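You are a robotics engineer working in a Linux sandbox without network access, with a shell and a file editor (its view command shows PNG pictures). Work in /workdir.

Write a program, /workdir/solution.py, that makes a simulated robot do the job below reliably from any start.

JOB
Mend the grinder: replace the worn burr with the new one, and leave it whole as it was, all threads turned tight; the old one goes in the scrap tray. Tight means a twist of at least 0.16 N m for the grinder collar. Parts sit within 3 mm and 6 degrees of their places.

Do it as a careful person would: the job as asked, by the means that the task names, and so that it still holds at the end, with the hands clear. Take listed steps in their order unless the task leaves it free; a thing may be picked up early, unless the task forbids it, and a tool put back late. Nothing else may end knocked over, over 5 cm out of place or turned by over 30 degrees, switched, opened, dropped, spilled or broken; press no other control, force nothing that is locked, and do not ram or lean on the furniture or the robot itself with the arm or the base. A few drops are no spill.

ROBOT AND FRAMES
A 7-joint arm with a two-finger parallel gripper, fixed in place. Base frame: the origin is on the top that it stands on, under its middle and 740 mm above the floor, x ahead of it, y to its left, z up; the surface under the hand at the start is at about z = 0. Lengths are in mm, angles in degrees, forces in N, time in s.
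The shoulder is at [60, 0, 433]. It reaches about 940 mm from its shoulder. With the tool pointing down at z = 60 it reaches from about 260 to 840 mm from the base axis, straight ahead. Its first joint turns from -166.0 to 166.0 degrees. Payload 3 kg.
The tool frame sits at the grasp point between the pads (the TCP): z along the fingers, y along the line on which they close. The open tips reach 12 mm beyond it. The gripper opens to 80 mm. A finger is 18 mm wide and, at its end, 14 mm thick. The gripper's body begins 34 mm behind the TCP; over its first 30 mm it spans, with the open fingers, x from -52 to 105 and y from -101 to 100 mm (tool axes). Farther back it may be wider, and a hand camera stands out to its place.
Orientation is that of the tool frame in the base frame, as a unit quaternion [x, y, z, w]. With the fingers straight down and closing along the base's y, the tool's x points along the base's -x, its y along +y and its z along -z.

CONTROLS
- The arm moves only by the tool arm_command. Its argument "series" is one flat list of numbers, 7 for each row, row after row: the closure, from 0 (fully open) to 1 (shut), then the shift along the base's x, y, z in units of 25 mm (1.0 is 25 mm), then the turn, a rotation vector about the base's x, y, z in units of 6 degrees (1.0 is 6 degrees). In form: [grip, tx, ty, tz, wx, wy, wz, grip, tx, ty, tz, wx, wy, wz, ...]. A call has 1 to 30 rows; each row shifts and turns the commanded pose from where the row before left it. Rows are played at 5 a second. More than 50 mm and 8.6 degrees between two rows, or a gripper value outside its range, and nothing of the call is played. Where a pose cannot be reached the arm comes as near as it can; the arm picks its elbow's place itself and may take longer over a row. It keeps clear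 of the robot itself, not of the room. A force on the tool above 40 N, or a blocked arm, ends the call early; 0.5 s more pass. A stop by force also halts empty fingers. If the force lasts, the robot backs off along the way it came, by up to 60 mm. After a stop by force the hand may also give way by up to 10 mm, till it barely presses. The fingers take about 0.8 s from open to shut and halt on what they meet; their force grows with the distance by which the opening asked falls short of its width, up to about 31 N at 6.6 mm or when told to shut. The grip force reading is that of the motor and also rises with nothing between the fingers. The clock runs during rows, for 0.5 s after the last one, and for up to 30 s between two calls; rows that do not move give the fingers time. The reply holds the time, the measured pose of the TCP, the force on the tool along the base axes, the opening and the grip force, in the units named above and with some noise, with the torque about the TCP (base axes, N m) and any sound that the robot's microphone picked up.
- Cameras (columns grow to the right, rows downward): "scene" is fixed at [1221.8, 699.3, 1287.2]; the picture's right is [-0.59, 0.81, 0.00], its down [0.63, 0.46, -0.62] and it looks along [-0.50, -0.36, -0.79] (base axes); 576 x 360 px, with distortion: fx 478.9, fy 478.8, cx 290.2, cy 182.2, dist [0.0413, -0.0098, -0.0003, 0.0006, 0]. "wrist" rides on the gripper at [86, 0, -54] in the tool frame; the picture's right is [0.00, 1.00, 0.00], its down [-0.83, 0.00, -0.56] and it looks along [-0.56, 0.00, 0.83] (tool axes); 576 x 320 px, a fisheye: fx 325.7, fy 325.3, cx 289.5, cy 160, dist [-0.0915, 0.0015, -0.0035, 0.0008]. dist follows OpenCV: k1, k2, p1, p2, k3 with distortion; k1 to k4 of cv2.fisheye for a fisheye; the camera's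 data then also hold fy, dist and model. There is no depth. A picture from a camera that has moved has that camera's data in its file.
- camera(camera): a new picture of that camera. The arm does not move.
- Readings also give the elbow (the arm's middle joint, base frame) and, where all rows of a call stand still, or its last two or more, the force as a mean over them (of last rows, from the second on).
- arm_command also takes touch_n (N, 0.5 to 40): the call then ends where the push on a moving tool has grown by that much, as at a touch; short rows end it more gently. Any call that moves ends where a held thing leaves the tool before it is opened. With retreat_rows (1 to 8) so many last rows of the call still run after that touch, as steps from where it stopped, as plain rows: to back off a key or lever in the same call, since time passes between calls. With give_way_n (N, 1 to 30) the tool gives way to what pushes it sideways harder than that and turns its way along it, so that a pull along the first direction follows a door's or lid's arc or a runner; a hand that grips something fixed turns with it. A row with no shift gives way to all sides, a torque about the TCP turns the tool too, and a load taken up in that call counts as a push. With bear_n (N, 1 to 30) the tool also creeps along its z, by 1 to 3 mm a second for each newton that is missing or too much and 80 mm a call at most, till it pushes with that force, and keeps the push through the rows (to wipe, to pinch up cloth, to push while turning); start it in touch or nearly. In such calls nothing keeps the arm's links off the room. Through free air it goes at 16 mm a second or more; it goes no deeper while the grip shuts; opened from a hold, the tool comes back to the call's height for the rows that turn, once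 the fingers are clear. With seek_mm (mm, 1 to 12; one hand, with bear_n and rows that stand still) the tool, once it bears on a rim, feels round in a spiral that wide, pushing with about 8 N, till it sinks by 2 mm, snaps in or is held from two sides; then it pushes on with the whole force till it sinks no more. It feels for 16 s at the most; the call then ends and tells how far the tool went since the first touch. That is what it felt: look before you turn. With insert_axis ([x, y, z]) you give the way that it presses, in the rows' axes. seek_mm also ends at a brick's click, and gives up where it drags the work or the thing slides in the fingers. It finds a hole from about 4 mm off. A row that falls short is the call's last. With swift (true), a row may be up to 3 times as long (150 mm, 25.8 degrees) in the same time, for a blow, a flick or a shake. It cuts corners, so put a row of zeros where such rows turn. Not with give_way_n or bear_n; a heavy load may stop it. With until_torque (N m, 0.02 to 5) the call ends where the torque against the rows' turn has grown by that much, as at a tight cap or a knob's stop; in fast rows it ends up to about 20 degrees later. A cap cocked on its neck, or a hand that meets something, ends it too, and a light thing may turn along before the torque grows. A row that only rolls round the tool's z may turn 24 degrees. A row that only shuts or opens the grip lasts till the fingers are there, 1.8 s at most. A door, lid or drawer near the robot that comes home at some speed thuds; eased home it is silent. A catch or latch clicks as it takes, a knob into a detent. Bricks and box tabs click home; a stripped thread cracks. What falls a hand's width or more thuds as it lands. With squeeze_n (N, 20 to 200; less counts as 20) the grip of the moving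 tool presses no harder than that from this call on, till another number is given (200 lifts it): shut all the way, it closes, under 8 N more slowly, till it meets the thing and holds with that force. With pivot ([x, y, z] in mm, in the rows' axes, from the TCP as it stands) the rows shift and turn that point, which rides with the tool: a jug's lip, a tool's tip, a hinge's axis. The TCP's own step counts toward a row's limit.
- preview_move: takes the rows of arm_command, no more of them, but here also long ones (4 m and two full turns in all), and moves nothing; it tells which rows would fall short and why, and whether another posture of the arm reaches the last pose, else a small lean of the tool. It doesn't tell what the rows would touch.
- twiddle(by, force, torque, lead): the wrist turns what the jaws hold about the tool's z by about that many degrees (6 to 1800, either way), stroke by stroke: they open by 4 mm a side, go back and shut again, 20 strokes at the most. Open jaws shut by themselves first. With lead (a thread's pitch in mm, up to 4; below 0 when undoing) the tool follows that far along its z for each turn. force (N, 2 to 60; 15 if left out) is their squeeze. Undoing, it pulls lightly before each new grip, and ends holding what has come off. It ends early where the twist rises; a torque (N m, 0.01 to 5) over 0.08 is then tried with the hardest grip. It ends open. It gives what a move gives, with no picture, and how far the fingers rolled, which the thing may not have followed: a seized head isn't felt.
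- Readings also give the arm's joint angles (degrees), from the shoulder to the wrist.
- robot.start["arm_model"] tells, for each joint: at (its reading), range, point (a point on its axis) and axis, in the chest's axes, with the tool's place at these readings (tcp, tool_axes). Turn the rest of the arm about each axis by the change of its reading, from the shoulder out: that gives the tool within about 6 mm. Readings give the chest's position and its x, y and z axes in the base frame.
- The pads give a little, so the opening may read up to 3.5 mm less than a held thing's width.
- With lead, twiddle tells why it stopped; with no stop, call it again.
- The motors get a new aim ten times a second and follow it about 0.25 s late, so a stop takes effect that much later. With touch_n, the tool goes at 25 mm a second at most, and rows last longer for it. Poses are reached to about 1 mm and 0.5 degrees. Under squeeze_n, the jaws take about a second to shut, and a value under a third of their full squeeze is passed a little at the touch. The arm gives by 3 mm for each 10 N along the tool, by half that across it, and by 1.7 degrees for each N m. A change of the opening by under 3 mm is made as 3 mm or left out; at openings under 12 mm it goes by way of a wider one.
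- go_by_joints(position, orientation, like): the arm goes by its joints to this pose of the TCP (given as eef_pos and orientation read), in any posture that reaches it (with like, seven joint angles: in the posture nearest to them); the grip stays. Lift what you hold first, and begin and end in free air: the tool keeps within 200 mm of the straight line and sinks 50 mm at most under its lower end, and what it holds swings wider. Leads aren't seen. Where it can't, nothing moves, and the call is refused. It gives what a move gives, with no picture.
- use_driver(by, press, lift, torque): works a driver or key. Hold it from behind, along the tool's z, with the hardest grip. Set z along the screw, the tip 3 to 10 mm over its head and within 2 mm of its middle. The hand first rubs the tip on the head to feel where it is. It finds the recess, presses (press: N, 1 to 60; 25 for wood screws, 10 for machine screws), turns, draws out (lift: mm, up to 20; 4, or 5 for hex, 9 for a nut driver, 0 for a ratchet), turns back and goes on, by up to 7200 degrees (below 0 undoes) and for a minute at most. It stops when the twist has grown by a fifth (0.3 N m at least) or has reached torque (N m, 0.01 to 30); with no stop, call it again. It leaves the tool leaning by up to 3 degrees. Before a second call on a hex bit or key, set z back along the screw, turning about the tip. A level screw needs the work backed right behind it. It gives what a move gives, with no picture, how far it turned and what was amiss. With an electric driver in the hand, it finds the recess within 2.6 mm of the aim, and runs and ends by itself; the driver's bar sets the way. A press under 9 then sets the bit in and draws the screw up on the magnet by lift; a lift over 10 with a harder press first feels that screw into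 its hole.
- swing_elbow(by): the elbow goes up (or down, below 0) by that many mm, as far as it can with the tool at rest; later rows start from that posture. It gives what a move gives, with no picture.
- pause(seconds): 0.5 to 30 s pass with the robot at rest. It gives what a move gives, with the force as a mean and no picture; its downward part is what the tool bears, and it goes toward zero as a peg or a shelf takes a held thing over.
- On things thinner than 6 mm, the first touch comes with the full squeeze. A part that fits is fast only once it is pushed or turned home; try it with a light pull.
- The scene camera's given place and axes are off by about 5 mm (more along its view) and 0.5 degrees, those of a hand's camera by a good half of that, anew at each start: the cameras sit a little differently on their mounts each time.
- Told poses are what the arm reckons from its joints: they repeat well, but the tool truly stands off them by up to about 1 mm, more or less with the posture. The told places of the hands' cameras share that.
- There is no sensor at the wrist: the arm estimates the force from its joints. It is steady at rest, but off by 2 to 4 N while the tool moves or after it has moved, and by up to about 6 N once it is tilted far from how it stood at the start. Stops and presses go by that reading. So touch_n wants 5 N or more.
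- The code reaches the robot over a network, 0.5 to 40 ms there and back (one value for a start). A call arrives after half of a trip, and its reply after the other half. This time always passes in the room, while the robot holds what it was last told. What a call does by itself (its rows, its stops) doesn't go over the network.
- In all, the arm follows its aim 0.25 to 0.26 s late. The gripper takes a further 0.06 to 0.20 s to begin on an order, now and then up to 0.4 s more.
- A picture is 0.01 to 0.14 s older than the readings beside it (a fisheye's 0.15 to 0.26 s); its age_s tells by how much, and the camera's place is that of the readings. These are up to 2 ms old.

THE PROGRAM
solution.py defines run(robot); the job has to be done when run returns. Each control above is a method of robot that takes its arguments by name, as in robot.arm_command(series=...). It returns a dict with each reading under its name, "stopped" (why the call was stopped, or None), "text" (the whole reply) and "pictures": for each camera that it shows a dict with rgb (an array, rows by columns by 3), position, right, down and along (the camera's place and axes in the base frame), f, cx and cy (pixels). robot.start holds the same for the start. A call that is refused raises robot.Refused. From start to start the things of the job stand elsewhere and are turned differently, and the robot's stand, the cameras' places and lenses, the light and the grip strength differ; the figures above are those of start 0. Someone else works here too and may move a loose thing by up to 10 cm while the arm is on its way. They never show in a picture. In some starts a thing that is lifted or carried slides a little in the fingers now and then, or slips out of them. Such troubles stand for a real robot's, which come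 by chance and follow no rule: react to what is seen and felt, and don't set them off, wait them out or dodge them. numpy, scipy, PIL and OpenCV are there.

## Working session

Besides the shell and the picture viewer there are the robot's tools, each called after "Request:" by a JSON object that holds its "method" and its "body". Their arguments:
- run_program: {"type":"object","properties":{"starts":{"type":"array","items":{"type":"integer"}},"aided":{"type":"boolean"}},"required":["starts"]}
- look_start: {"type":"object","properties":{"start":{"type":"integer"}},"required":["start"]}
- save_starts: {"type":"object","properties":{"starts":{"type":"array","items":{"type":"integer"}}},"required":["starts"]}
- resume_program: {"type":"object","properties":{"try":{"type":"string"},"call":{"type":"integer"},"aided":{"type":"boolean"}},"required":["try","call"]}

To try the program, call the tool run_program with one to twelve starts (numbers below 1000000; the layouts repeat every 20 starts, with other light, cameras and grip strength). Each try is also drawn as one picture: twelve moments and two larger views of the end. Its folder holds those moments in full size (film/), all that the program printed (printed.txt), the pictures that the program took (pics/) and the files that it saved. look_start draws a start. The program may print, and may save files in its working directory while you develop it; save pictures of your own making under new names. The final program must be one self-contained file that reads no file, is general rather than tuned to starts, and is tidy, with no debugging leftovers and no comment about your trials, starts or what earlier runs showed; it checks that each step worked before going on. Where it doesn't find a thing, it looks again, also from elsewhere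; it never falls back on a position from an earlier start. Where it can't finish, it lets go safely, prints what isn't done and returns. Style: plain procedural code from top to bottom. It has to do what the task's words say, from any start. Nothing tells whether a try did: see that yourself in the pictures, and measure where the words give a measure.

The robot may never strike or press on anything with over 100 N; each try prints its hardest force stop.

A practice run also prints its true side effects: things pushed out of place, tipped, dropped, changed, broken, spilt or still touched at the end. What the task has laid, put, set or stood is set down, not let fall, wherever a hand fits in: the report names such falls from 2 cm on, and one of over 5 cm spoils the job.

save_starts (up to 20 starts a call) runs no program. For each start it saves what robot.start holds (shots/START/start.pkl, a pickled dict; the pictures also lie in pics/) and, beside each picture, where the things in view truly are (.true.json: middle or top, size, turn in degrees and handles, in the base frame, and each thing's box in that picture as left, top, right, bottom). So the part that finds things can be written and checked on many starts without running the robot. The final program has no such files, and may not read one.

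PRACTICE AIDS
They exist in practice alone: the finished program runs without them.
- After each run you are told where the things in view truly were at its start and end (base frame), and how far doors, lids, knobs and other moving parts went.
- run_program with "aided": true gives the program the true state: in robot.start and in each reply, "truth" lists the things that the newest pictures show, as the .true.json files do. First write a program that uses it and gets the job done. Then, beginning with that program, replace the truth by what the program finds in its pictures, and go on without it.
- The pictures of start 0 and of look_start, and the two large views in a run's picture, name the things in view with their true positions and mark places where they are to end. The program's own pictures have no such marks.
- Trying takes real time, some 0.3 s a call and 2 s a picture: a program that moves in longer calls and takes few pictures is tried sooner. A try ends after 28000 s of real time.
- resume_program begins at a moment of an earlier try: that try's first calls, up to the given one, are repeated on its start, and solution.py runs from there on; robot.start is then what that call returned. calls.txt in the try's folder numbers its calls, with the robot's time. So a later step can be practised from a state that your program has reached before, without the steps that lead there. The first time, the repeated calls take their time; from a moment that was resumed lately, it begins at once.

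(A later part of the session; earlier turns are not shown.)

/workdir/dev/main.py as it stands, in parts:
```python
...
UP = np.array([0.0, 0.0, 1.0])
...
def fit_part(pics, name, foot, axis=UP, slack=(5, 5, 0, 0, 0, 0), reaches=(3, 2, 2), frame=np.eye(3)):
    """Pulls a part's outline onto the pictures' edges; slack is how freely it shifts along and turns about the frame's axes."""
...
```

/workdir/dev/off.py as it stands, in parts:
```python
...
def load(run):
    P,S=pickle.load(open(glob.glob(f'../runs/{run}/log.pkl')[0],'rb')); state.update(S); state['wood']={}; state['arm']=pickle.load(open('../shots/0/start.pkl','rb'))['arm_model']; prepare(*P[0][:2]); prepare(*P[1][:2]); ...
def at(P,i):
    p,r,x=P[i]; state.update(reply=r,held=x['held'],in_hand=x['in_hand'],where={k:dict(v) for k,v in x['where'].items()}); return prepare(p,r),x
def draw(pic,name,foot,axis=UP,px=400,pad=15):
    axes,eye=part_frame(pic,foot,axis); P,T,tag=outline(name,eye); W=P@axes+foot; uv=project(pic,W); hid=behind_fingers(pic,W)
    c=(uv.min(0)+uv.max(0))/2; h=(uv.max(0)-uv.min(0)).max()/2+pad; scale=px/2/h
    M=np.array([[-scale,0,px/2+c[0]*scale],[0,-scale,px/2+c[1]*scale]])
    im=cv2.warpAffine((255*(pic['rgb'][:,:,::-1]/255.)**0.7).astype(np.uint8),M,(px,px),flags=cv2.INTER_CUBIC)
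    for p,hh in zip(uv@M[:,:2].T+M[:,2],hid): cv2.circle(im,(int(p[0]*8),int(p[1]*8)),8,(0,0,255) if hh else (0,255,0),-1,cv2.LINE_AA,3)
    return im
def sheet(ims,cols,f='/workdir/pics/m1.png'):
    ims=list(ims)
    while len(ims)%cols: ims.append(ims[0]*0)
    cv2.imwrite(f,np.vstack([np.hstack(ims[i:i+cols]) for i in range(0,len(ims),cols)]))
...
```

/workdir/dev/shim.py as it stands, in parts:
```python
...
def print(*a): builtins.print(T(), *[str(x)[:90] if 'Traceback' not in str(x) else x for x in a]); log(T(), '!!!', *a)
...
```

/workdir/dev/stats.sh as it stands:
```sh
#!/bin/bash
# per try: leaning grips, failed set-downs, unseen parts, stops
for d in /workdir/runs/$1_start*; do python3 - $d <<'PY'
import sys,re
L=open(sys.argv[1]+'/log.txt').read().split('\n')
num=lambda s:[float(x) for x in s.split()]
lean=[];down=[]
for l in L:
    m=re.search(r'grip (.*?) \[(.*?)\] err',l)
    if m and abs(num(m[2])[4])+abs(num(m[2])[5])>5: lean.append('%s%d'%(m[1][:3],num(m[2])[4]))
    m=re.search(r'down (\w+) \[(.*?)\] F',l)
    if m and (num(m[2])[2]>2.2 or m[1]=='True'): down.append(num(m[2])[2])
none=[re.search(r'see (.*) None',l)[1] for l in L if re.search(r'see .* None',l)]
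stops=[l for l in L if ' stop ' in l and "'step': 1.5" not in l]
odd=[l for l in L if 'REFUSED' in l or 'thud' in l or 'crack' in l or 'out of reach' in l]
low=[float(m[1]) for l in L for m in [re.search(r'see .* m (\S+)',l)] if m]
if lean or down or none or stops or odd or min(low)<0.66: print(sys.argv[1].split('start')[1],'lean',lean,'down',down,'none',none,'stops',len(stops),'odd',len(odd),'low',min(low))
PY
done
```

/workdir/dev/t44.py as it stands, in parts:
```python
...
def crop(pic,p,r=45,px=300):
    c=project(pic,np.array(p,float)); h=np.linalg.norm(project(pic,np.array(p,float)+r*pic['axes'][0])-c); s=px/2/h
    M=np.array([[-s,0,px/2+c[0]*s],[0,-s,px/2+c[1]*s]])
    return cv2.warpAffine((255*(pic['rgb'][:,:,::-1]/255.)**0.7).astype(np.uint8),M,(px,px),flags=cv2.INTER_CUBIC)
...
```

```bash
cd /workdir/dev; bash stats.sh 038; echo ---; tail -n 22 ../runs/038_start129/log.txt | cut -c1-220; echo ---; awk '/\[23[0-9] /,/\[345 /' ../runs/038_start125/log.txt | cut -c1-230 | head -60
```

```text
120 lean [] down [] none [] stops 0 odd 0 low 0.61
121 lean [] down [11.5] none [] stops 0 odd 0 low 0.71
122 lean [] down [12.2, 11.7] none [] stops 0 odd 0 low 0.72
123 lean ['new-12'] down [2.5, 2.3] none ['worn burr', 'new burr', 'new burr'] stops 0 odd 0 low 0.65
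124 lean [] down [12.4, 12.3, 13.3] none [] stops 0 odd 0 low 0.7
125 lean ['col24', 'col24', 'col24'] down [2.8] none [] stops 5 odd 0 low 0.77
127 lean [] down [11.4] none [] stops 0 odd 0 low 0.76
129 lean ['lid12'] down [] none [] stops 0 odd 1 low 0.7
130 lean ['col24', 'new24'] down [] none ['collar'] stops 0 odd 0 low 0.55
131 lean [] down [3.1] none [] stops 0 odd 0 low 0.74
---
[112 202s] pic 22 see collar [ 446.3 -219.5  109. ] lean [0. 0.] m 0.70 
[116 210s] grip collar [ 446.3 -219.5  148.    15.4    0.     0. ] err [ 0.1  0.8  0.3  0.4  0.4 -0.1] op 57.3 j [-29.  19.  -0. 147.  -1.  15. -44.]
[122 222s]    stop {'step': 1.5, 'touch_n': 8} [ 0.   0.  -8.   0.   0.  -0.2]
[128 236s]    stop {'step': 1.5, 'touch_n': 8} [ 0.  0. -8.  0.  0.  0.]
[134 251s]    stop {'step': 1.5, 'touch_n': 8} [ 0.   0.  -8.1 -0.2 -0.  -0. ]
[140 265s]    stop {'step': 1.5, 'touch_n': 8} [ 0.  0. -8.  0.  0.  0.]
[146 279s]    stop {'step': 1.5, 'touch_n': 8} [ 0.   0.  -8.   0.2  0.   0. ]
[152 293s]    stop {'step': 1.5, 'touch_n': 8} [ 0.   0.  -8.  -0.2  0.1  0.1]
    [161 316s] straighten [ -49.   49.   19.  108.  -30.   29. -160.] [ -40.   47.   10.  109.  -17.   26. -168.]
[165 319s] pic 23 held collar [ 0.  -0.3 37.4] [-0.6 -0.1] change [-0.2 -0.3  1.8] at [ 596.7 -289.6   36. ] 
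[167 324s]    down False [ 0.4  0.1 -1.3] F [1.6, 1.4, 0.3] [ 596.2 -290.3   23.4  151.6   -0.6   -0.1] [ -30.   52.    1.  106.   -2.   24. -178.]
[172 329s] pic 24 see collar [ 597.  -290.5    0. ] lean [0. 0.] m 0.89 
    [173 334s] straighten [  1.   9. -29. 148.  10.  24. -52.] [-14.   8. -15. 148.   4.  24. -48.]
[177 337s] pic 25 see ring [ 446.4 -219.6  124. ] lean [0. 0.] m 0.82 
[181 344s] grip ring [ 446.4 -219.6  139.    15.4    0.     0. ] err [-0.1  0.  -0.6  0.3 -0.   0.1] op 45.0 j [-30.  20.   0. 146.   0.  13. -46.]
    [186 352s] arm_command [276.1, -250.7, 52.7] op 21.3 F [1.6, 2.8, 1.1] ['stopped in row 9: the held thing left the tool; the commanded pose is now the measured one']
[186 354s] !!! the ring slipped out of the fingers; trying again
    [201 378s] straighten [  -9.  -12.  -45.  161.  -18.   29. -158.] [ -28.   -9.  -24.  161.   -9.   28. -164.]
    [202 379s] straighten [ -28.   -9.  -24.  161.   -9.   28. -164.] [ -45.   -9.   -6.  161.   -3.   28. -169.]
[205 382s] pic 29 search ring [ 283.3 -215.8   16.2] lean [-0.2 -1.4] m 0.75 tilt 179 
[205 382s] !!! Giving up: the ring lies upside down. Not done: put the ring aside, scrap the worn burr, put in the new burr, put back the ring, put back the collar, tighten the collar, put back the hopper, put back the l
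[206 403s] !!! real 439 s, cpu 63
---
[232 389s] pic 35 held ring [ 1.1  0.7 15.1] [-0.2 -0. ] change [-0.  -0.2  0. ] at [276.2 401.3 162.6] 
[234 394s]    down False [0.1 0.9 0.3] F [0.8, -0.5, 0.1] [275.4 402.3 130.9 106.9  -0.3  -0. ] [ 59.  21.   2. 144.  -3.  14. -43.]
[239 400s] pic 36 see ring [275.1 401.9 124. ] lean [0. 0.] m 0.93 
[242 402s] pic 37 see ring [275.2 401.6 124. ] lean [0. 0.] m 0.94 
    [243 406s] straighten [  43.   41.   19.  114.  -26.   30. -148.] [  55.   39.    8.  115.  -11.   27. -158.]
[247 409s] pic 38 see collar [324.3 531.5   0. ] lean [0. 0.] m 0.81 
[250 414s]    stop {'step': 4, 'touch_n': 7} [ 0.4  0.9 20.   0.4 -0.3 -0.1]
[250 414s] !!! the fingers met something beside the collar; trying again
    [252 419s] straighten [ 93.  11. -30. 146.  12.  25. -53.] [ 77.  10. -15. 146.   5.  24. -48.]
[256 422s] pic 39 see ring [275.3 401.7 124. ] lean [0. 0.] m 0.92 
    [258 432s] straighten [  38.   42.   24.  114.  -33.   30. -173.] [  50.   40.   12.  115.  -18.   27. -183.]
[262 435s] pic 40 see collar [271.9 555.6   0. ] lean [0. 0.] m 0.80 
    [264 448s] straighten [ 91.  59. -33.  84.  40.  72.   4.] [ 74.  53. -12.  86.  22.  66.  13.]
[268 451s] pic 41 see collar [271.5 556.4   0. ] lean [0. 0.] m 0.91 
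[272 458s] grip collar [271.5 556.4  41.6  39.2  24.   -0. ] err [ 0.  -0.4  0.3  0.4 -0.3  0. ] op 57.2 j [61. 56.  7. 91.  6. 55. 22.]
    [276 469s] straighten [  26.   10.   36.  133.  -18.   16. -166.] [  42.    9.   21.  133.   -9.   15. -173.]
[281 483s] pic 42 held collar [-17.6   0.6  37.2] [23. -0.] change [-0.6  0.6 -1.1] at [324.3 531.3  40. ] 
[282 486s]    stop {'step': 4, 'rest': 2, 'touch_n': 7} [ 1.1  1.4  4.6  0.2 -0.6  0.2]
[286 489s] pic 43 held collar [-17.7   0.5  37.2] [23. -0.] change [-0.1 -0.1  0. ] at [324.9 531.9  37.3] 
[287 491s]    stop {'step': 4, 'rest': 2, 'touch_n': 7} [ 0.7  1.   4.6  0.1 -0.7 -0.3]
[288 492s] !!! the collar did not go down into its place; trying again
[292 496s] pic 44 held collar [-17.4   0.7  37.2] [23. -0.] change [ 0.3  0.2 -0. ] at [325.2 532.2  38.2] 
[293 499s]    stop {'step': 4, 'rest': 2, 'touch_n': 7} [ 1.   1.1  8.2 -0.2  0.   0.4]
[297 502s] pic 45 held collar [-17.8   0.5  37.2] [23. -0.] change [-0.4 -0.1  0. ] at [323.9 531.4  38.2] 
[298 504s]    stop {'step': 4, 'rest': 2, 'touch_n': 7} [ 0.7  1.2  6.6  0.2 -0.   0.3]
[299 505s] !!! the collar did not go down into its place; trying again
[306 524s] pic 46 held collar [-17.5   0.4  37.2] [23. -0.] change [ 0.3 -0.2  0. ] at [304.3 551.2  37.7] 
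[308 530s]    down False [-0.1  0.6  0.8] F [-0.4, 0.0, -0.6] [304.3 550.9  27.1  36.1  23.7  -0. ] [58. 57.  6. 88.  6. 56. 22.]
[314 538s] pic 47 see ring [275.  401.8 124. ] lean [0. 0.] m 0.92 
[318 545s] pic 48 see collar [305.  551.9   0. ] lean [0. 0.] m 0.91 
[322 552s] grip collar [305.  551.9  41.6  36.1  24.    0. ] err [-0.3 -1.1  0.6 -0.1  0.2 -0. ] op 57.2 j [58. 58.  6. 88.  7. 56. 22.]
[327 557s] pic 49 held collar [-23.4   0.3  49.8] [23.1  0.2] change [-5.3  0.3 11.7] at [305.1 552.   24.9] 
[329 563s]    down False [-0.   0.7  0.3] F [0.7, -0.1, 0.4] [304.1 550.7  41.   36.1  23.8   0.2] [58. 56.  6. 90.  6. 56. 22.]
[334 568s] pic 50 see collar [304.4 551.9   0. ] lean [0. 0.] m 0.89 
[338 575s] grip collar [304.4 551.9  41.6  36.1  24.    0. ] err [-0.5 -0.9  0.9 -0.3 -0.4 -0.1] op 57.0 j [58. 57.  6. 89.  6. 56. 22.]
    [341 584s] straighten [  33.    6.   11.  138.  -39.   20. -116.] [  44.    5.    1.  138.  -37.   20. -118.]
[344 588s] pic 51 held collar [-18.9   0.6  38.6] [22.9  0. ] change [-1.   0.6  0. ] at [444.1 391.7  37.3] 
[346 594s]    down False [-1.   0.4 -1. ] F [-0.3, -0.9, -0.7] [446.6 392.9  28.9 195.5  23.6   0. ] [ 79.  58. -40. 119. -63. -18. -71.]
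[352 603s] pic 52 see collar [442.5 392.2   0. ] lean [0. 0.] m 0.86 
[356 610s] grip collar [442.5 392.2  39.  195.5   0.    0. ] err [-0.4  0.4  0.6  0.1 -0.3  0.2] op 57.2 j [  46.   45.   -0.  120.    0.   15. -150.]
[362 619s] pic 53 held collar [ 1.1  0.7 39.6] [-0.3 -0. ] change [ 0.6  0.7 -0. ] at [274.7 400.9 153.1] 
[364 624s]    down False [-0.   0.3  0.5] F [0.1, -1.9, -1.2] [275.4 402.9 146.4 106.9  -0.3  -0. ] [ 63.  19.  -1. 145.   3.  16. -47.]
[369 629s] pic 54 see collar [274.6 401.9 115. ] lean [0. 0.] m 0.92 
[372 631s] pic 55 see collar [274.8 402.  115. ] lean [0. 0.] m 0.92 
[376 637s] grip collar [274.8 402.  152.  106.9   0.    0. ] err [ 1.1 -0.6  0.8 -0.  -0.3 -0. ] op 57.2 j [ 62.  19.  -0. 145.   1.  16. -46.]
    [377 637s] twiddle [275.2, 402.7, 147.3] op 71.7 F [1.3, -0.4, 0.6] ['fingers rolled: 1042.0', 'strokes: 8', 'stopped: the twist at the wrist rose to the torque asked for']
[383 721s] tight True [0.06, 0.17, 0.53] -0.18243547277971572
[389 727s] pic 56 see collar [274.9 401.4 109. ] lean [0. 0.] m 0.88 
[393 730s] pic 57 see collar [275.1 401.3 109. ] lean [0. 0.] m 0.88 
[397 738s] pic 58 see hopper [ 65.3 352.2   0. ] lean [0. 0.] m 0.85 
[401 744s] grip hopper [ 42.4 313.7  81.  149.2   0.    0. ] err [ 0.3  0.4  0.2 -0.2  0.1 -0.1] op 2.2 j [ 94.  26.  -2. 164.  -4. -10. -53.]
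[406 754s] pic 59 held hopper [ -1.2 -43.5  81.3] [0.1 0. ] change [-0.9  1.3  0. ] at [273.6 401.5 181.1] 
[408 760s]    down False [-0.4  0.4  0.5] F [1.0, -0.8, 0.4] [233.7 387.7 216.1 106.9   0.2   0. ] [ 70.   3.  -4. 152.  -0.  25. -41.]
[413 766s] pic 60 see hopper [275.1 401.2 143. ] lean [0. 0.] m 0.86 
[416 768s] pic 61 see hopper [274.8 402.  143. ] lean [0. 0.] m 0.86 
[419 774s] pic 62 see lid [365.2 631.1   0. ] lean [0. 0.] m 0.88 
[423 781s] grip lid [365.2 631.1  25.   94.2   0.    0. ] err [-0.4 -0.1  0.3  0.4 -0.2 -0.1] op 20.5 j [ 67.  64.  -3.  80.   5.  36. -33.]
[428 790s] pic 63 held lid [-0.6  1.  25.3] [-0.2  0. ] change [-0.7  1.  -0. ] at [274.5 402.8 262.7] 
[430 796s]    down False [0.6 0.5 0.2] F [1.1, -0.5, 0.0] [276.  401.6 241.1 106.9  -0.3   0. ] [ 64.   3.  -2. 146.   1.  31. -46.]
[435 801s] pic 64 see lid [275.6 402.3 224. ] lean [0. 0.] m 0.83 
```

View /workdir/runs/038_start129/film.png

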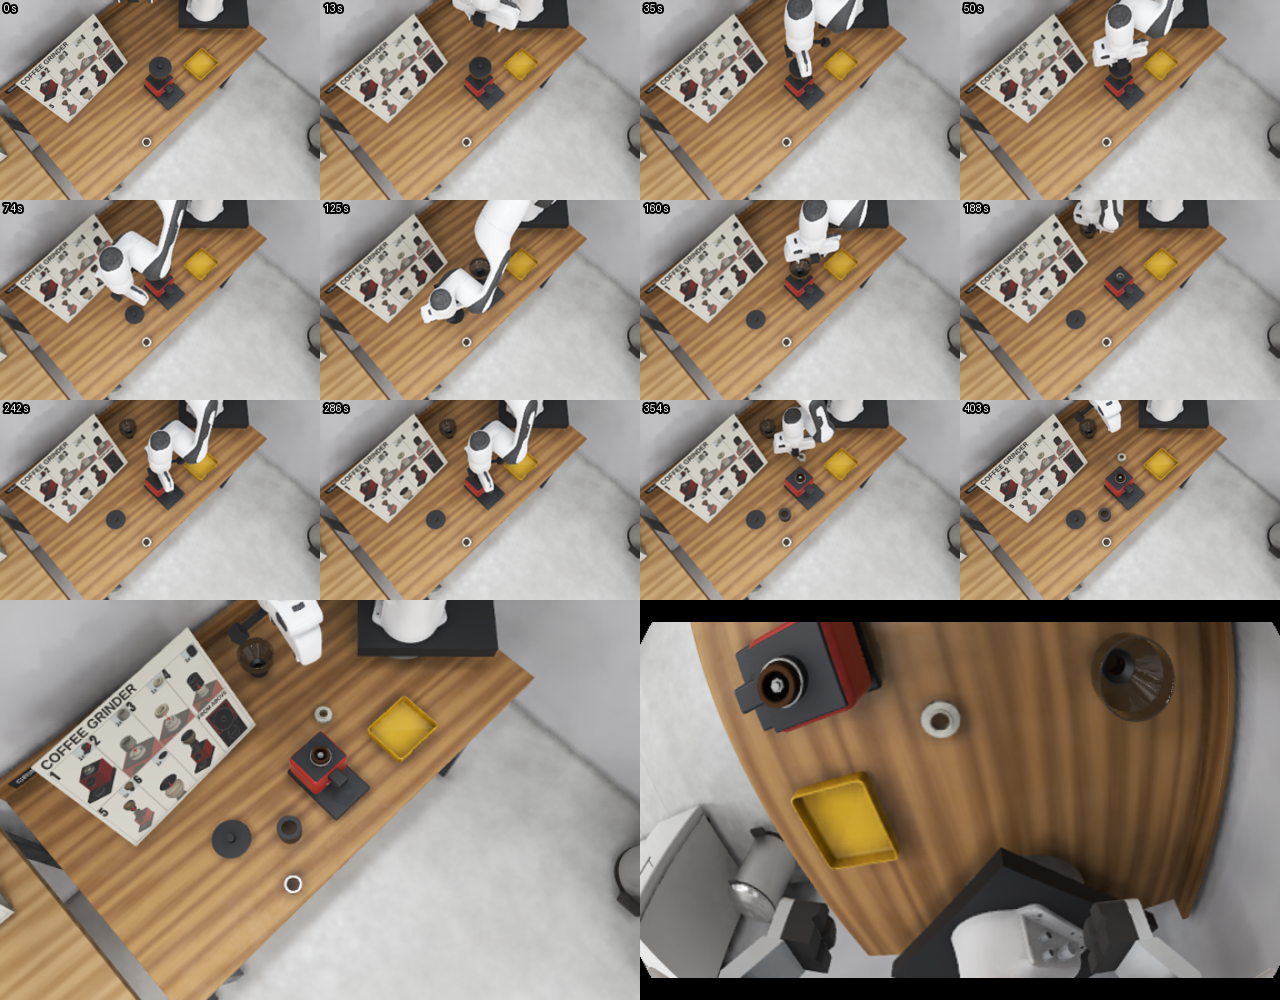

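```bash
cd /workdir/dev; cat t61.py; cat t44.py | head -40; cat off.py; cat ../runs/038_start129/printed.txt; ls ../runs/038_start129; sed -n 183,208p ../runs/038_start129/calls.txt | cut -c1-150
```

```text
from off import *
from t44 import crop
import sys
P,S=pickle.load(open(f'../runs/{sys.argv[1]}/log.pkl','rb')); state.update(S)
sheet([cv2.resize(at(P,i)[0]['rgb'][::-1,::-1,::-1],None,fx=.7,fy=.7) for i in map(int,sys.argv[2:])],3)
from off import *
def crop(pic,p,r=45,px=300):
    c=project(pic,np.array(p,float)); h=np.linalg.norm(project(pic,np.array(p,float)+r*pic['axes'][0])-c); s=px/2/h
    M=np.array([[-s,0,px/2+c[0]*s],[0,-s,px/2+c[1]*s]])
    return cv2.warpAffine((255*(pic['rgb'][:,:,::-1]/255.)**0.7).astype(np.uint8),M,(px,px),flags=cv2.INTER_CUBIC)
if __name__=='__main__':
    ims=[]
    P=load('032_start90')
    for i in (18,19,20,21): ims.append(crop(at(P,i)[0],[618,140,28],60))
    P=load('032_start110')
    for i in (42,43,44,45): ims.append(crop(at(P,i)[0],[599,326,39],70))
    P=load('032_start97')
    pic,x=at(P,23); ims.append(draw(pic,'worn burr',np.array([219.5,445.8,108.9]),unit(np.array([np.radians(5.4),np.radians(-15.2),.96])),px=300))
    ims.append(draw(pic,'worn burr',x['where']['worn burr']['foot'],px=300))
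    print(find_upright(pic,'worn burr',x['where']['worn burr']['foot'],20), fit_part(pic,'worn burr',x['where']['worn burr']['foot']))
    for i in (24,25): ims.append(crop(at(P,i)[0],[15,264,25],50))
    sheet(ims,4)
import pickle,sys,glob,time
from main import *
import main
np.set_printoptions(precision=1, suppress=True, linewidth=200)
def load(run):
    P,S=pickle.load(open(glob.glob(f'../runs/{run}/log.pkl')[0],'rb')); state.update(S); state['wood']={}; state['arm']=pickle.load(open('../shots/0/start.pkl','rb'))['arm_model']; prepare(*P[0][:2]); prepare(*P[1][:2]); return P
def at(P,i):
    p,r,x=P[i]; state.update(reply=r,held=x['held'],in_hand=x['in_hand'],where={k:dict(v) for k,v in x['where'].items()}); return prepare(p,r),x
def draw(pic,name,foot,axis=UP,px=400,pad=15):
    axes,eye=part_frame(pic,foot,axis); P,T,tag=outline(name,eye); W=P@axes+foot; uv=project(pic,W); hid=behind_fingers(pic,W)
    c=(uv.min(0)+uv.max(0))/2; h=(uv.max(0)-uv.min(0)).max()/2+pad; scale=px/2/h
    M=np.array([[-scale,0,px/2+c[0]*scale],[0,-scale,px/2+c[1]*scale]])
    im=cv2.warpAffine((255*(pic['rgb'][:,:,::-1]/255.)**0.7).astype(np.uint8),M,(px,px),flags=cv2.INTER_CUBIC)
    for p,hh in zip(uv@M[:,:2].T+M[:,2],hid): cv2.circle(im,(int(p[0]*8),int(p[1]*8)),8,(0,0,255) if hh else (0,255,0),-1,cv2.LINE_AA,3)
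    return im
def sheet(ims,cols,f='/workdir/pics/m1.png'):
    ims=list(ims)
    while len(ims)%cols: ims.append(ims[0]*0)
    cv2.imwrite(f,np.vstack([np.hstack(ims[i:i+cols]) for i in range(0,len(ims),cols)]))
def mapimg(h=None,marks=()):
    h=state['heights'] if h is None else h
    im=cv2.applyColorMap(np.uint8(np.clip(h/300*255,0,255)),cv2.COLORMAP_JET); im[(h==0)]=(200,200,200); im[(state['inland']==0)&(h==0)]=(90,90,90)
    im=cv2.resize(im,None,fx=3,fy=3,interpolation=cv2.INTER_NEAREST); o=state['grid'][0,0]
    px=lambda p:(int((p[0]-o[0])*.3+1),int((p[1]-o[1])*.3+1))
    for r in (300,720): cv2.circle(im,px(SHOULDER),int(r*.3),(0,0,0),1)
    for p,r,c in marks: cv2.circle(im,px(p),int(r*.3),c,1)
    return im[::-1].copy()
[45 63s] the lid slipped out of the fingers; trying again
[186 354s] the ring slipped out of the fingers; trying again
[205 382s] Giving up: the ring lies upside down. Not done: put the ring aside, scrap the worn burr, put in the new burr, put back the ring, put back 
[206 403s] real 439 s, cpu 63
calls.txt
film
film.png
log.pkl
log.txt
pics
printed.txt
solution.py
183 346.6 s arm_command
184 350.9 s arm_command
185 351.8 s go_by_joints
186 353.9 s arm_command
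187 355.2 s arm_command
188 357.9 s arm_command
189 359.0 s go_by_joints
190 359.9 s arm_command
191 359.9 s camera
192 363.0 s arm_command
193 364.3 s go_by_joints
194 365.2 s arm_command
195 365.2 s camera
196 368.1 s arm_command
197 369.3 s go_by_joints
198 370.2 s arm_command
199 370.3 s camera
200 376.9 s arm_command
201 377.9 s arm_command
202 379.2 s go_by_joints
203 380.6 s go_by_joints
204 381.5 s arm_command
205 381.5 s camera
206 402.9 s arm_command
```

```bash
cd /workdir/dev; cat > t70.py <<'E'
from off import *
from t44 import crop
P=load('038_start129')
ims=[crop(at(P,i)[0],[283.3,-215.8,8],36) for i in (26,27,28,29)]
ims+=[draw(at(P,i)[0],'ring',np.array([283.3,-215.8,16.2]),-UP,px=300) for i in (26,27,28,29)]
pics=[at(P,i)[0] for i in (26,27,28,29)]
print(fit_part(pics,'ring',np.array([283.3,-215.8,0]),UP), fit_part(pics,'ring',np.array([283.3,-215.8,16]),-UP))
sheet(ims,4)
E
OMP_NUM_THREADS=1 python3 t70.py
```

```text
{'foot': array([ 283.3, -215.8,    0. ]), 'axis': array([0., 0., 1.]), 'match': np.float64(0.6084594212893976)} {'foot': array([ 283.4, -215.9,   16. ]), 'axis': array([ 0.,  0., -1.]), 'match': np.float64(0.7406999609729575)}
```

View /workdir/pics/m1.png

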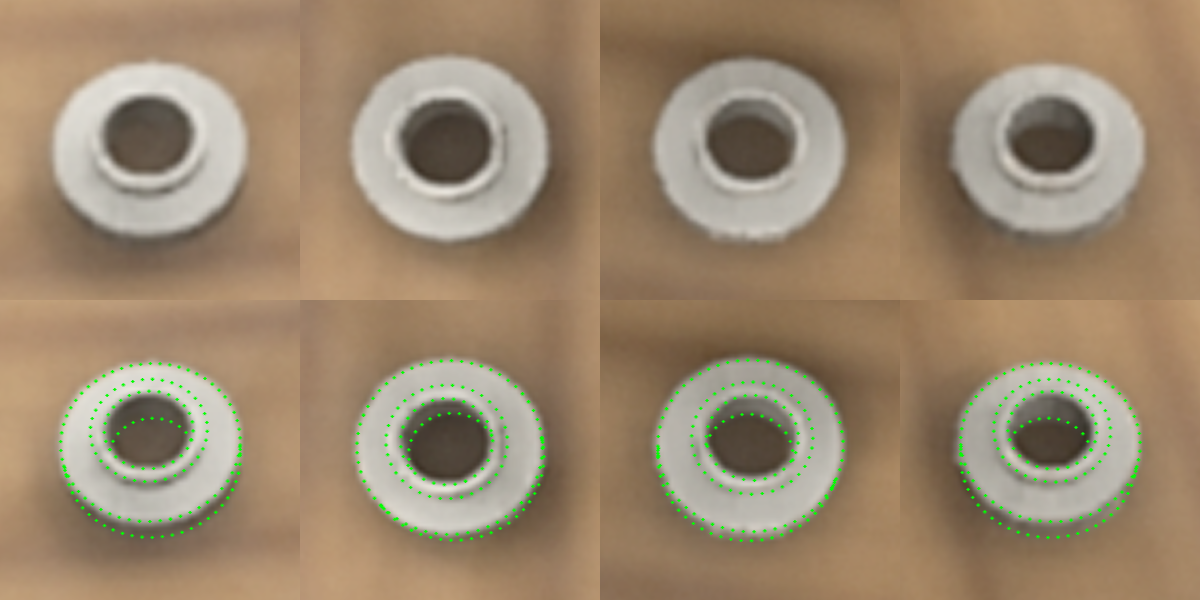

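Request:
{"method": "run_program", "body": {"starts": [132,133,134,135,136,137,138,139,140,141,142,143]}}

```text
start 132: the program ran to its end; ended at 608 s after 325 calls; force stops 0; side effects: none; picture: runs/039_start132/film.png
truly, at the start (base frame, mm): new burr middle [349.0, 44.0, 12.0], turned -84.0 degrees; bean hopper middle [480.0, 90.0, 187.0], turned 0.0 degrees; hopper lid middle [480.0, 90.0, 239.0], turned 0.0 degrees; grinder collar middle [480.0, 90.0, 133.0], turned 0.0 degrees; scrap tray top [710.0, 30.0, 4.0], turned 0.0 degrees; leaflet middle [279.0, 392.0, 133.0], turned 4.0 degrees
truly, at the end (base frame, mm): bean hopper middle [479.0, 89.0, 187.0], turned 1.0 degrees; hopper lid middle [480.0, 89.0, 239.0], turned 0.0 degrees; grinder collar middle [480.0, 90.0, 133.0], turned -40.0 degrees; worn burr middle [713.0, 31.0, 16.0], turned 6.0 degrees; scrap tray top [710.0, 30.0, 4.0], turned 0.0 degrees; grinder body middle [479.0, 62.0, 64.0], turned -1.0 degrees
[324 604s] The grinder is mended.
[325 608s] real 656 s, cpu 31

start 133: the program ran to its end; ended at 605 s after 325 calls; force stops 0; side effects: none; picture: runs/039_start133/film.png
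truly, at the start (base frame, mm): new burr middle [186.0, 285.0, 12.0], turned 27.0 degrees; bean hopper middle [311.0, 368.0, 187.0], turned 45.0 degrees; hopper lid middle [311.0, 368.0, 239.0], turned 45.0 degrees; grinder collar middle [311.0, 368.0, 133.0], turned 45.0 degrees; scrap tray top [516.0, 488.0, 4.0], turned 45.0 degrees; leaflet middle [-24.0, 478.0, 133.0], turned 54.0 degrees
truly, at the end (base frame, mm): bean hopper middle [311.0, 367.0, 187.0], turned 48.0 degrees; hopper lid middle [311.0, 368.0, 239.0], turned 45.0 degrees; grinder collar middle [311.0, 367.0, 133.0], turned 4.0 degrees; worn burr middle [517.0, 491.0, 16.0], turned 51.0 degrees; scrap tray top [516.0, 488.0, 4.0], turned 45.0 degrees; grinder body middle [330.0, 348.0, 64.0], turned 44.0 degrees
[324 602s] The grinder is mended.
[325 605s] real 639 s, cpu 32

start 134: the program ran to its end; ended at 652 s after 335 calls; force stops 0; side effects: none; picture: runs/039_start134/film.png
truly, at the start (base frame, mm): new burr middle [536.0, 279.0, 12.0], turned -58.0 degrees; bean hopper middle [420.0, 210.0, 187.0], turned -180.0 degrees; hopper lid middle [420.0, 210.0, 239.0], turned -180.0 degrees; grinder collar middle [420.0, 210.0, 133.0], turned -180.0 degrees; scrap tray top [190.0, 270.0, 4.0], turned -180.0 degrees
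truly, at the end (base frame, mm): bean hopper middle [419.0, 210.0, 187.0], turned 180.0 degrees; hopper lid middle [420.0, 211.0, 239.0], turned -180.0 degrees; grinder collar middle [420.0, 210.0, 133.0], turned 139.0 degrees; worn burr middle [192.0, 284.0, 16.0], turned -10.0 degrees; scrap tray top [190.0, 270.0, 4.0], turned -180.0 degrees; grinder body middle [420.0, 238.0, 64.0], turned 180.0 degrees
[334 648s] The grinder is mended.
[335 652s] real 688 s, cpu 33

start 135: the program ran to its end; ended at 732 s after 377 calls; force stops 0; side effects: none; picture: runs/039_start135/film.png
truly, at the start (base frame, mm): new burr middle [160.0, -173.0, 12.0], turned 43.0 degrees; bean hopper middle [403.0, -276.0, 187.0], turned -45.0 degrees; hopper lid middle [403.0, -276.0, 239.0], turned -45.0 degrees; grinder collar middle [403.0, -276.0, 133.0], turned -45.0 degrees; scrap tray top [523.0, -481.0, 4.0], turned -45.0 degrees
truly, at the end (base frame, mm): bean hopper middle [402.0, -275.0, 187.0], turned -44.0 degrees; hopper lid middle [403.0, -276.0, 239.0], turned -45.0 degrees; grinder collar middle [403.0, -275.0, 133.0], turned -85.0 degrees; worn burr middle [526.0, -481.0, 16.0], turned -37.0 degrees; scrap tray top [524.0, -481.0, 4.0], turned -45.0 degrees; grinder body middle [383.0, -295.0, 64.0], turned -45.0 degrees
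[280 503s] the fingers did not close on the collar; trying again
[376 728s] The grinder is mended.
[377 732s] real 731 s, cpu 47

start 136: the program ran to its end; ended at 586 s after 319 calls; force stops 0; side effects: none; picture: runs/039_start136/film.png
truly, at the start (base frame, mm): new burr middle [282.0, 252.0, 12.0], turned 25.0 degrees; bean hopper middle [276.0, 403.0, 187.0], turned 45.0 degrees; hopper lid middle [276.0, 403.0, 239.0], turned 45.0 degrees; grinder collar middle [276.0, 403.0, 133.0], turned 45.0 degrees; scrap tray top [481.0, 523.0, 4.0], turned 45.0 degrees
truly, at the end (base frame, mm): bean hopper middle [275.0, 402.0, 187.0], turned 46.0 degrees; hopper lid middle [275.0, 403.0, 239.0], turned 45.0 degrees; grinder collar middle [275.0, 403.0, 133.0], turned 4.0 degrees; worn burr middle [481.0, 526.0, 16.0], turned 49.0 degrees; scrap tray top [481.0, 524.0, 4.0], turned 45.0 degrees; grinder body middle [295.0, 384.0, 64.0], turned 45.0 degrees
[318 582s] The grinder is mended.
[319 586s] real 638 s, cpu 32

start 137: the program ran to its end; ended at 690 s after 363 calls; force stops 0; side effects: none; picture: runs/039_start137/film.png
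truly, at the start (base frame, mm): new burr middle [232.0, 706.0, 12.0], turned 39.0 degrees; bean hopper middle [219.0, 445.0, 187.0], turned -135.0 degrees; hopper lid middle [219.0, 445.0, 239.0], turned -135.0 degrees; grinder collar middle [219.0, 445.0, 133.0], turned -135.0 degrees; scrap tray top [14.0, 325.0, 4.0], turned -135.0 degrees; scrap tray middle [14.0, 325.0, 14.0], turned -135.0 degrees
truly, at the end (base frame, mm): bean hopper middle [220.0, 445.0, 187.0], turned -133.0 degrees; hopper lid middle [221.0, 447.0, 239.0], turned -135.0 degrees; grinder collar middle [219.0, 445.0, 133.0], turned -174.0 degrees; worn burr middle [11.0, 326.0, 16.0], turned 27.0 degrees; scrap tray top [14.0, 325.0, 4.0], turned -135.0 degrees; grinder body middle [200.0, 465.0, 64.0], turned -135.0 degrees
[362 687s] The grinder is mended.
[363 690s] real 722 s, cpu 46

start 138: the program ran to its end; ended at 623 s after 325 calls; force stops 0; side effects: none; picture: runs/039_start138/film.png
truly, at the start (base frame, mm): new burr middle [287.0, 137.0, 12.0], turned -27.0 degrees; bean hopper middle [480.0, 90.0, 187.0], turned 0.0 degrees; hopper lid middle [480.0, 90.0, 239.0], turned 0.0 degrees; grinder collar middle [480.0, 90.0, 133.0], turned 0.0 degrees; scrap tray top [710.0, 30.0, 4.0], turned 0.0 degrees
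truly, at the end (base frame, mm): bean hopper middle [480.0, 90.0, 187.0], turned 1.0 degrees; hopper lid middle [481.0, 90.0, 239.0], turned 0.0 degrees; grinder collar middle [480.0, 90.0, 133.0], turned -41.0 degrees; worn burr middle [713.0, 32.0, 16.0], turned 6.0 degrees; scrap tray top [710.0, 30.0, 4.0], turned 0.0 degrees; grinder body middle [480.0, 63.0, 64.0], turned 0.0 degrees
[324 620s] The grinder is mended.
[325 623s] real 664 s, cpu 32

start 139: the program ran to its end; ended at 597 s after 324 calls; force stops 0; side effects: none; picture: runs/039_start139/film.png
truly, at the start (base frame, mm): new burr middle [290.0, 205.0, 12.0], turned 84.0 degrees; bean hopper middle [276.0, 403.0, 187.0], turned 45.0 degrees; hopper lid middle [276.0, 403.0, 239.0], turned 45.0 degrees; grinder collar middle [276.0, 403.0, 133.0], turned 45.0 degrees; scrap tray top [481.0, 523.0, 4.0], turned 45.0 degrees; grinder body middle [295.0, 384.0, 64.0], turned 45.0 degrees
truly, at the end (base frame, mm): bean hopper middle [276.0, 403.0, 187.0], turned 49.0 degrees; hopper lid middle [276.0, 404.0, 239.0], turned 45.0 degrees; grinder collar middle [276.0, 403.0, 133.0], turned 5.0 degrees; worn burr middle [481.0, 527.0, 16.0], turned 49.0 degrees; scrap tray top [481.0, 523.0, 4.0], turned 45.0 degrees; grinder body middle [295.0, 383.0, 64.0], turned 45.0 degrees
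[323 594s] The grinder is mended.
[324 597s] real 674 s, cpu 32

start 140: the program ran to its end; ended at 644 s after 339 calls; force stops 0; side effects: none; picture: runs/039_start140/film.png
truly, at the start (base frame, mm): new burr middle [598.0, 260.0, 12.0], turned 89.0 degrees; bean hopper middle [470.0, 160.0, 187.0], turned 180.0 degrees; hopper lid middle [470.0, 160.0, 239.0], turned 180.0 degrees; grinder collar middle [470.0, 160.0, 133.0], turned 180.0 degrees; scrap tray top [240.0, 220.0, 4.0], turned 180.0 degrees
truly, at the end (base frame, mm): bean hopper middle [470.0, 160.0, 187.0], turned -175.0 degrees; hopper lid middle [470.0, 160.0, 239.0], turned -180.0 degrees; grinder collar middle [470.0, 160.0, 133.0], turned 140.0 degrees; worn burr middle [249.0, 222.0, 16.0], turned -47.0 degrees; scrap tray top [240.0, 220.0, 4.0], turned 180.0 degrees; grinder body middle [470.0, 187.0, 64.0], turned 180.0 degrees
[338 641s] The grinder is mended.
[339 644s] real 669 s, cpu 33

start 141: the program ran to its end; ended at 613 s after 333 calls; force stops 0; side effects: none; picture: runs/039_start141/film.png
truly, at the start (base frame, mm): new burr middle [269.0, 221.0, 12.0], turned -95.0 degrees; bean hopper middle [276.0, 403.0, 187.0], turned 45.0 degrees; hopper lid middle [276.0, 403.0, 239.0], turned 45.0 degrees; grinder collar middle [276.0, 403.0, 133.0], turned 45.0 degrees; scrap tray top [481.0, 523.0, 4.0], turned 45.0 degrees; leaflet middle [-2.0, 464.0, 133.0], turned 45.0 degrees; grinder body middle [295.0, 384.0, 64.0], turned 45.0 degrees
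truly, at the end (base frame, mm): bean hopper middle [275.0, 404.0, 187.0], turned 47.0 degrees; hopper lid middle [276.0, 405.0, 239.0], turned 45.0 degrees; grinder collar middle [276.0, 403.0, 133.0], turned 5.0 degrees; worn burr middle [481.0, 526.0, 16.0], turned 50.0 degrees; scrap tray top [481.0, 524.0, 4.0], turned 45.0 degrees; grinder body middle [295.0, 384.0, 64.0], turned 45.0 degrees; leaflet middle [-2.0, 464.0, 133.0], turned 45.0 degrees
[332 609s] The grinder is mended.
[333 613s] real 673 s, cpu 32

start 142: the program ran to its end; ended at 597 s after 315 calls; force stops 0; side effects: none; picture: runs/039_start142/film.png
truly, at the start (base frame, mm): new burr middle [181.0, -229.0, 12.0], turned -10.0 degrees; bean hopper middle [403.0, -276.0, 187.0], turned -45.0 degrees; hopper lid middle [403.0, -276.0, 239.0], turned -45.0 degrees; grinder collar middle [403.0, -276.0, 133.0], turned -45.0 degrees; scrap tray top [523.0, -481.0, 4.0], turned -45.0 degrees; leaflet middle [433.0, 182.0, 133.0], turned -41.0 degrees
truly, at the end (base frame, mm): bean hopper middle [403.0, -276.0, 187.0], turned -42.0 degrees; hopper lid middle [404.0, -276.0, 239.0], turned -45.0 degrees; grinder collar middle [403.0, -276.0, 133.0], turned -83.0 degrees; worn burr middle [526.0, -481.0, 16.0], turned -37.0 degrees; scrap tray top [523.0, -481.0, 4.0], turned -45.0 degrees; grinder body middle [384.0, -295.0, 64.0], turned -45.0 degrees
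[314 594s] The grinder is mended.
[315 597s] real 645 s, cpu 32

start 143: the program ran to its end; ended at 768 s after 399 calls; force stops 0; side effects: none; picture: runs/039_start143/film.png
truly, at the start (base frame, mm): new burr middle [321.0, 740.0, 12.0], turned 119.0 degrees; bean hopper middle [219.0, 445.0, 187.0], turned -135.0 degrees; hopper lid middle [219.0, 445.0, 239.0], turned -135.0 degrees; grinder collar middle [219.0, 445.0, 133.0], turned -135.0 degrees; scrap tray top [14.0, 325.0, 4.0], turned -135.0 degrees
truly, at the end (base frame, mm): bean hopper middle [220.0, 445.0, 187.0], turned -134.0 degrees; hopper lid middle [220.0, 446.0, 239.0], turned -135.0 degrees; grinder collar middle [219.0, 445.0, 133.0], turned -173.0 degrees; worn burr middle [10.0, 326.0, 16.0], turned 27.0 degrees; scrap tray top [14.0, 325.0, 4.0], turned -135.0 degrees; grinder body middle [200.0, 465.0, 64.0], turned -135.0 degrees
[398 765s] The grinder is mended.
[399 768s] real 777 s, cpu 73
```

```bash
cd /workdir/dev; bash stats.sh 039; for r in 038_start123 039_start143 039_start137 039_start135; do echo "== $r"; grep -v straighten ../runs/$r/log.txt | grep -B2 -A4 -E "None|did not close" | cut -c1-190; done
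```

```text
134 lean [] down [] none [] stops 0 odd 0 low 0.62
135 lean ['new36'] down [] none ['new burr'] stops 0 odd 0 low 0.74
137 lean [] down [2.3] none ['new burr'] stops 1 odd 0 low 0.63
141 lean [] down [11.2] none [] stops 0 odd 0 low 0.8
143 lean ['new-9'] down [] none ['worn burr', 'new burr', 'new burr'] stops 0 odd 0 low 0.57
== 038_start123
[161 283s]    down False [ 0.  -0.1 -0.1] F [0.3, 1.8, 1.6] [227.9 296.1   1.1  90.4  -0.4  -0. ] [ 58.  42.   4. 153.   9. -15. -38.]
[166 288s] pic 22 see ring [228.2 296.1   0. ] lean [0. 0.] m 0.76 
[169 292s] pic 23 see worn burr None 
[183 318s] pic 27 search worn burr [218.7 446.  105. ] lean [0. 0.] m 0.78 tilt 0 
[188 339s] grip worn burr [218.7 446.  133.5 115.5   0.    0. ] err [-0.3 -0.1 -0.5 -0.1 -0.1 -0.2] op 40.8 j [ 70.  24.   0. 141.  -1.  15. -44.]
[194 348s] tray (array([ 10.7, 325.7,   4. ]), np.float64(1.1022923356829033))
[199 360s] pic 29 held worn burr [-0.6 -0.4 28. ] [-0.1  0. ] change [-0.7 -0.4  0. ] at [  9.8 325.4  41.6] 
--
[206 371s] pic 30 see worn burr [ 11.1 327.    4. ] lean [0. 0.] m 0.80 
[211 379s] pic 32 see seat [218.2 445.8 105. ] lean [0. 0.] m 0.89 
[214 383s] pic 33 see new burr None 
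[232 412s] pic 37 search new burr [320.3 740.1   0. ] lean [0. 0.] m 0.77 tilt 0 
[238 437s] grip new burr [320.3 740.1  29.8 115.5 -12.    0. ] err [-0.5  0.3  0.4  0.   0.1  0.1] op 41.0 j [ 65.  79.   7.  53.   3.  41. -51.]
[244 447s] pic 38 held new burr [ 6.  -0.2 30.3] [-11.6  -0.2] change [-0.7 -0.2  0.9] at [288.4 694.5  37. ] 
[246 452s]    down False [-0.   0.1 -0.1] F [1.7, 0.8, 2.0] [288.6 695.8  16.9 251.9 -11.6  -0.2] [  71.   81.    2.   44.   -2.   67. -180.]
--
[262 475s] pic 40 held new burr [ 0.5 -0.2 27.8] [ 0.1 -0. ] change [-0.  -0.2  0. ] at [217.9 445.8 142.6] 
[264 481s]    down False [0.  0.5 0. ] F [1.3, 0.3, 1.8] [217.8 446.4 124.7 115.5   0.3  -0. ] [ 70.  24.   1. 140.  -2.  16. -43.]
[269 486s] pic 41 see new burr None 
[284 509s] pic 45 search new burr [217.9 446.6 105. ] lean [0. 0.] m 0.82 tilt 0 
[287 525s] pic 46 see new burr [218.4 446.2 105. ] lean [0. 0.] m 0.68 
[291 530s] pic 47 see ring [228.1 296.    0. ] lean [0. 0.] m 0.78 
[295 537s] grip ring [228.1 296.   15.   90.4   0.    0. ] err [-0.5  0.1  0.3 -0.  -0.2 -0. ] op 43.9 j [ 59.  42.   3. 153.   8. -15. -37.]
== 039_start143
[158 274s]    down False [ 0.2 -0.5  0.7] F [0.3, 0.2, 3.9] [228.6 295.8   0.9  90.2   1.5  -0.2] [ 62.  41.   0. 153.   5. -13. -33.]
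[163 279s] pic 22 see ring [229.  295.4   0. ] lean [0. 0.] m 0.79 
[166 283s] pic 23 see worn burr None 
[181 306s] pic 27 search worn burr [219.1 446.3 106. ] lean [0. 0.] m 0.82 tilt 0 
[186 326s] grip worn burr [219.1 446.3 134.5 115.3   0.    0. ] err [-0.   0.5 -0.1  0.1 -0.1  0.1] op 40.9 j [ 69.  24.   1. 140.  -1.  16. -44.]
[192 335s] tray (array([ 10.2, 326.5,   4. ]), np.float64(1.1049999048978845))
[196 343s] pic 29 held worn burr [ 1.5 -0.2 28.4] [-0.1 -0. ] change [ 1.  -0.2 -0. ] at [  9.9 327.3  42.1] 
--
[203 354s] pic 30 see worn burr [ 10.4 326.1   4. ] lean [0. 0.] m 0.82 
[208 362s] pic 32 see seat [219.3 445.7 105. ] lean [0. 0.] m 0.91 
[211 366s] pic 33 see new burr None 
[229 396s] pic 37 search new burr [320.1 739.7   1.3] lean [0.9 2.7] m 0.77 tilt 3 
[235 422s] grip new burr [320.5 741.1  31.1 115.   -9.9   2. ] err [-0.   0.6  0.  -0.4 -0.3  0.1] op 41.2 j [ 66.  82.   7.  47.   3.  47. -50.]
[241 431s] pic 38 held new burr [ 7.  -0.5 30.3] [-10.4   0.7] change [ 0.1 -0.5  1.2] at [329.4 536.2  37.7] 
[243 436s]    down False [0.8 0.4 0.4] F [-0.7, 0.4, 1.1] [328.1 534.6  17.  213.3 -10.5   0.7] [  56.   53.    6.  101.   -2.   36. -151.]
--
[258 458s] pic 40 held new burr [-0.2 -0.3 27.9] [-0.  0.] change [-0.4 -0.3  0. ] at [219.5 446.1 142.7] 
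[260 463s]    down False [-0.1  0.4 -0.1] F [0.1, -1.0, 2.3] [219.2 445.3 124.7 115.3  -0.1   0. ] [ 69.  24.   1. 140.  -2.  16. -44.]
[265 468s] pic 41 see new burr None 
[280 494s] pic 45 search new burr [219.2 445.9 106. ] lean [0. 0.] m 0.77 tilt 0 
[284 510s] pic 46 see new burr [218.6 445.3 105. ] lean [0. 0.] m 0.59 
[287 515s] pic 47 see ring [229.  295.3   0. ] lean [0. 0.] m 0.76 
[291 522s] grip ring [229.  295.3  15.   90.2   0.    0. ] err [ 0.1  0.   0.1 -0.   0.3  0.2] op 44.3 j [ 60.  42.   1. 153.   3. -14. -32.]
== 039_start137
[191 332s] pic 26 see worn burr [ 10.9 326.3   4. ] lean [0. 0.] m 0.84 
[196 340s] pic 28 see seat [219.5 445.5 105. ] lean [0. 0.] m 0.83 
[199 347s] pic 29 see new burr None 
[217 373s] pic 33 search new burr [231.6 706.9   0. ] lean [0. 0.] m 0.73 tilt 0 
[223 397s] grip new burr [231.6 706.9  28.5 115.3   0.    0. ] err [-0.4  0.  -0.2  0.1  0.1  0.1] op 40.5 j [ 75.  69.   2.  70.  -2.  41. -38.]
[228 406s] pic 34 held new burr [ 0.4 -0.2 28.3] [ 0.1 -0. ] change [ 0.2 -0.2  0. ] at [220.  445.5 142.9] 
[230 411s]    down False [ 0.4  0.2 -0. ] F [-0.1, -0.7, -0.1] [219.1 445.8 125.1 115.3   0.1  -0. ] [ 68.  24.   2. 140.  -3.  16. -43.]
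== 039_start135
[177 313s] pic 26 see worn burr [ 525.9 -481.3    4. ] lean [0. 0.] m 0.86 
[181 320s] pic 28 see seat [ 402.  -275.7  105. ] lean [0. 0.] m 0.89 
[185 327s] pic 29 see new burr None 
[205 361s] pic 33 search new burr [ 160.  -172.9    0. ] lean [0. 0.] m 0.76 tilt 0 
[211 389s] grip new burr [ 160.  -172.9   32.5  -59.9   36.     0. ] err [-0.9 -0.1  0.7  0.4 -0.2  0.5] op 40.0 j [-59.  35.  -0. 157.   1.  24.  -2.]
[219 408s] pic 34 held new burr [-20.4  -0.   26.7] [33.5 -0. ] change [-0.7 -0.  -0. ] at [ 733.5 -243.6   37.6] 
[221 413s]    down False [ 0.4  0.1 -0.2] F [-3.2, 0.5, 0.0] [ 732.7 -246.4   19.6   70.    35.8   -0. ] [  1.  74. -22.  66. -18.  51. -64.]
--
[271 488s] pic 42 see ring [ 401.6 -275.9  124. ] lean [0. 0.] m 0.92 
[274 494s] pic 43 see collar [ 693.8 -106.2    0. ] lean [0. 0.] m 0.86 
[280 503s] !!! the fingers did not close on the collar; trying again
[284 511s] pic 44 see ring [ 401.9 -275.9  124. ] lean [0. 0.] m 0.91 
[288 519s] pic 45 see collar [ 741.2 -177.4    0. ] lean [0. 0.] m 0.87 
[292 527s] pic 46 see collar [ 741.5 -177.3    0. ] lean [0. 0.] m 0.86 
[296 534s] grip collar [ 741.5 -177.3   39.    20.5    0.     0. ] err [ 0.2  0.9 -0.7 -0.4 -0.1  0.1] op 58.0 j [-15.  63.   0.  80.   0.  37. -35.]
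```

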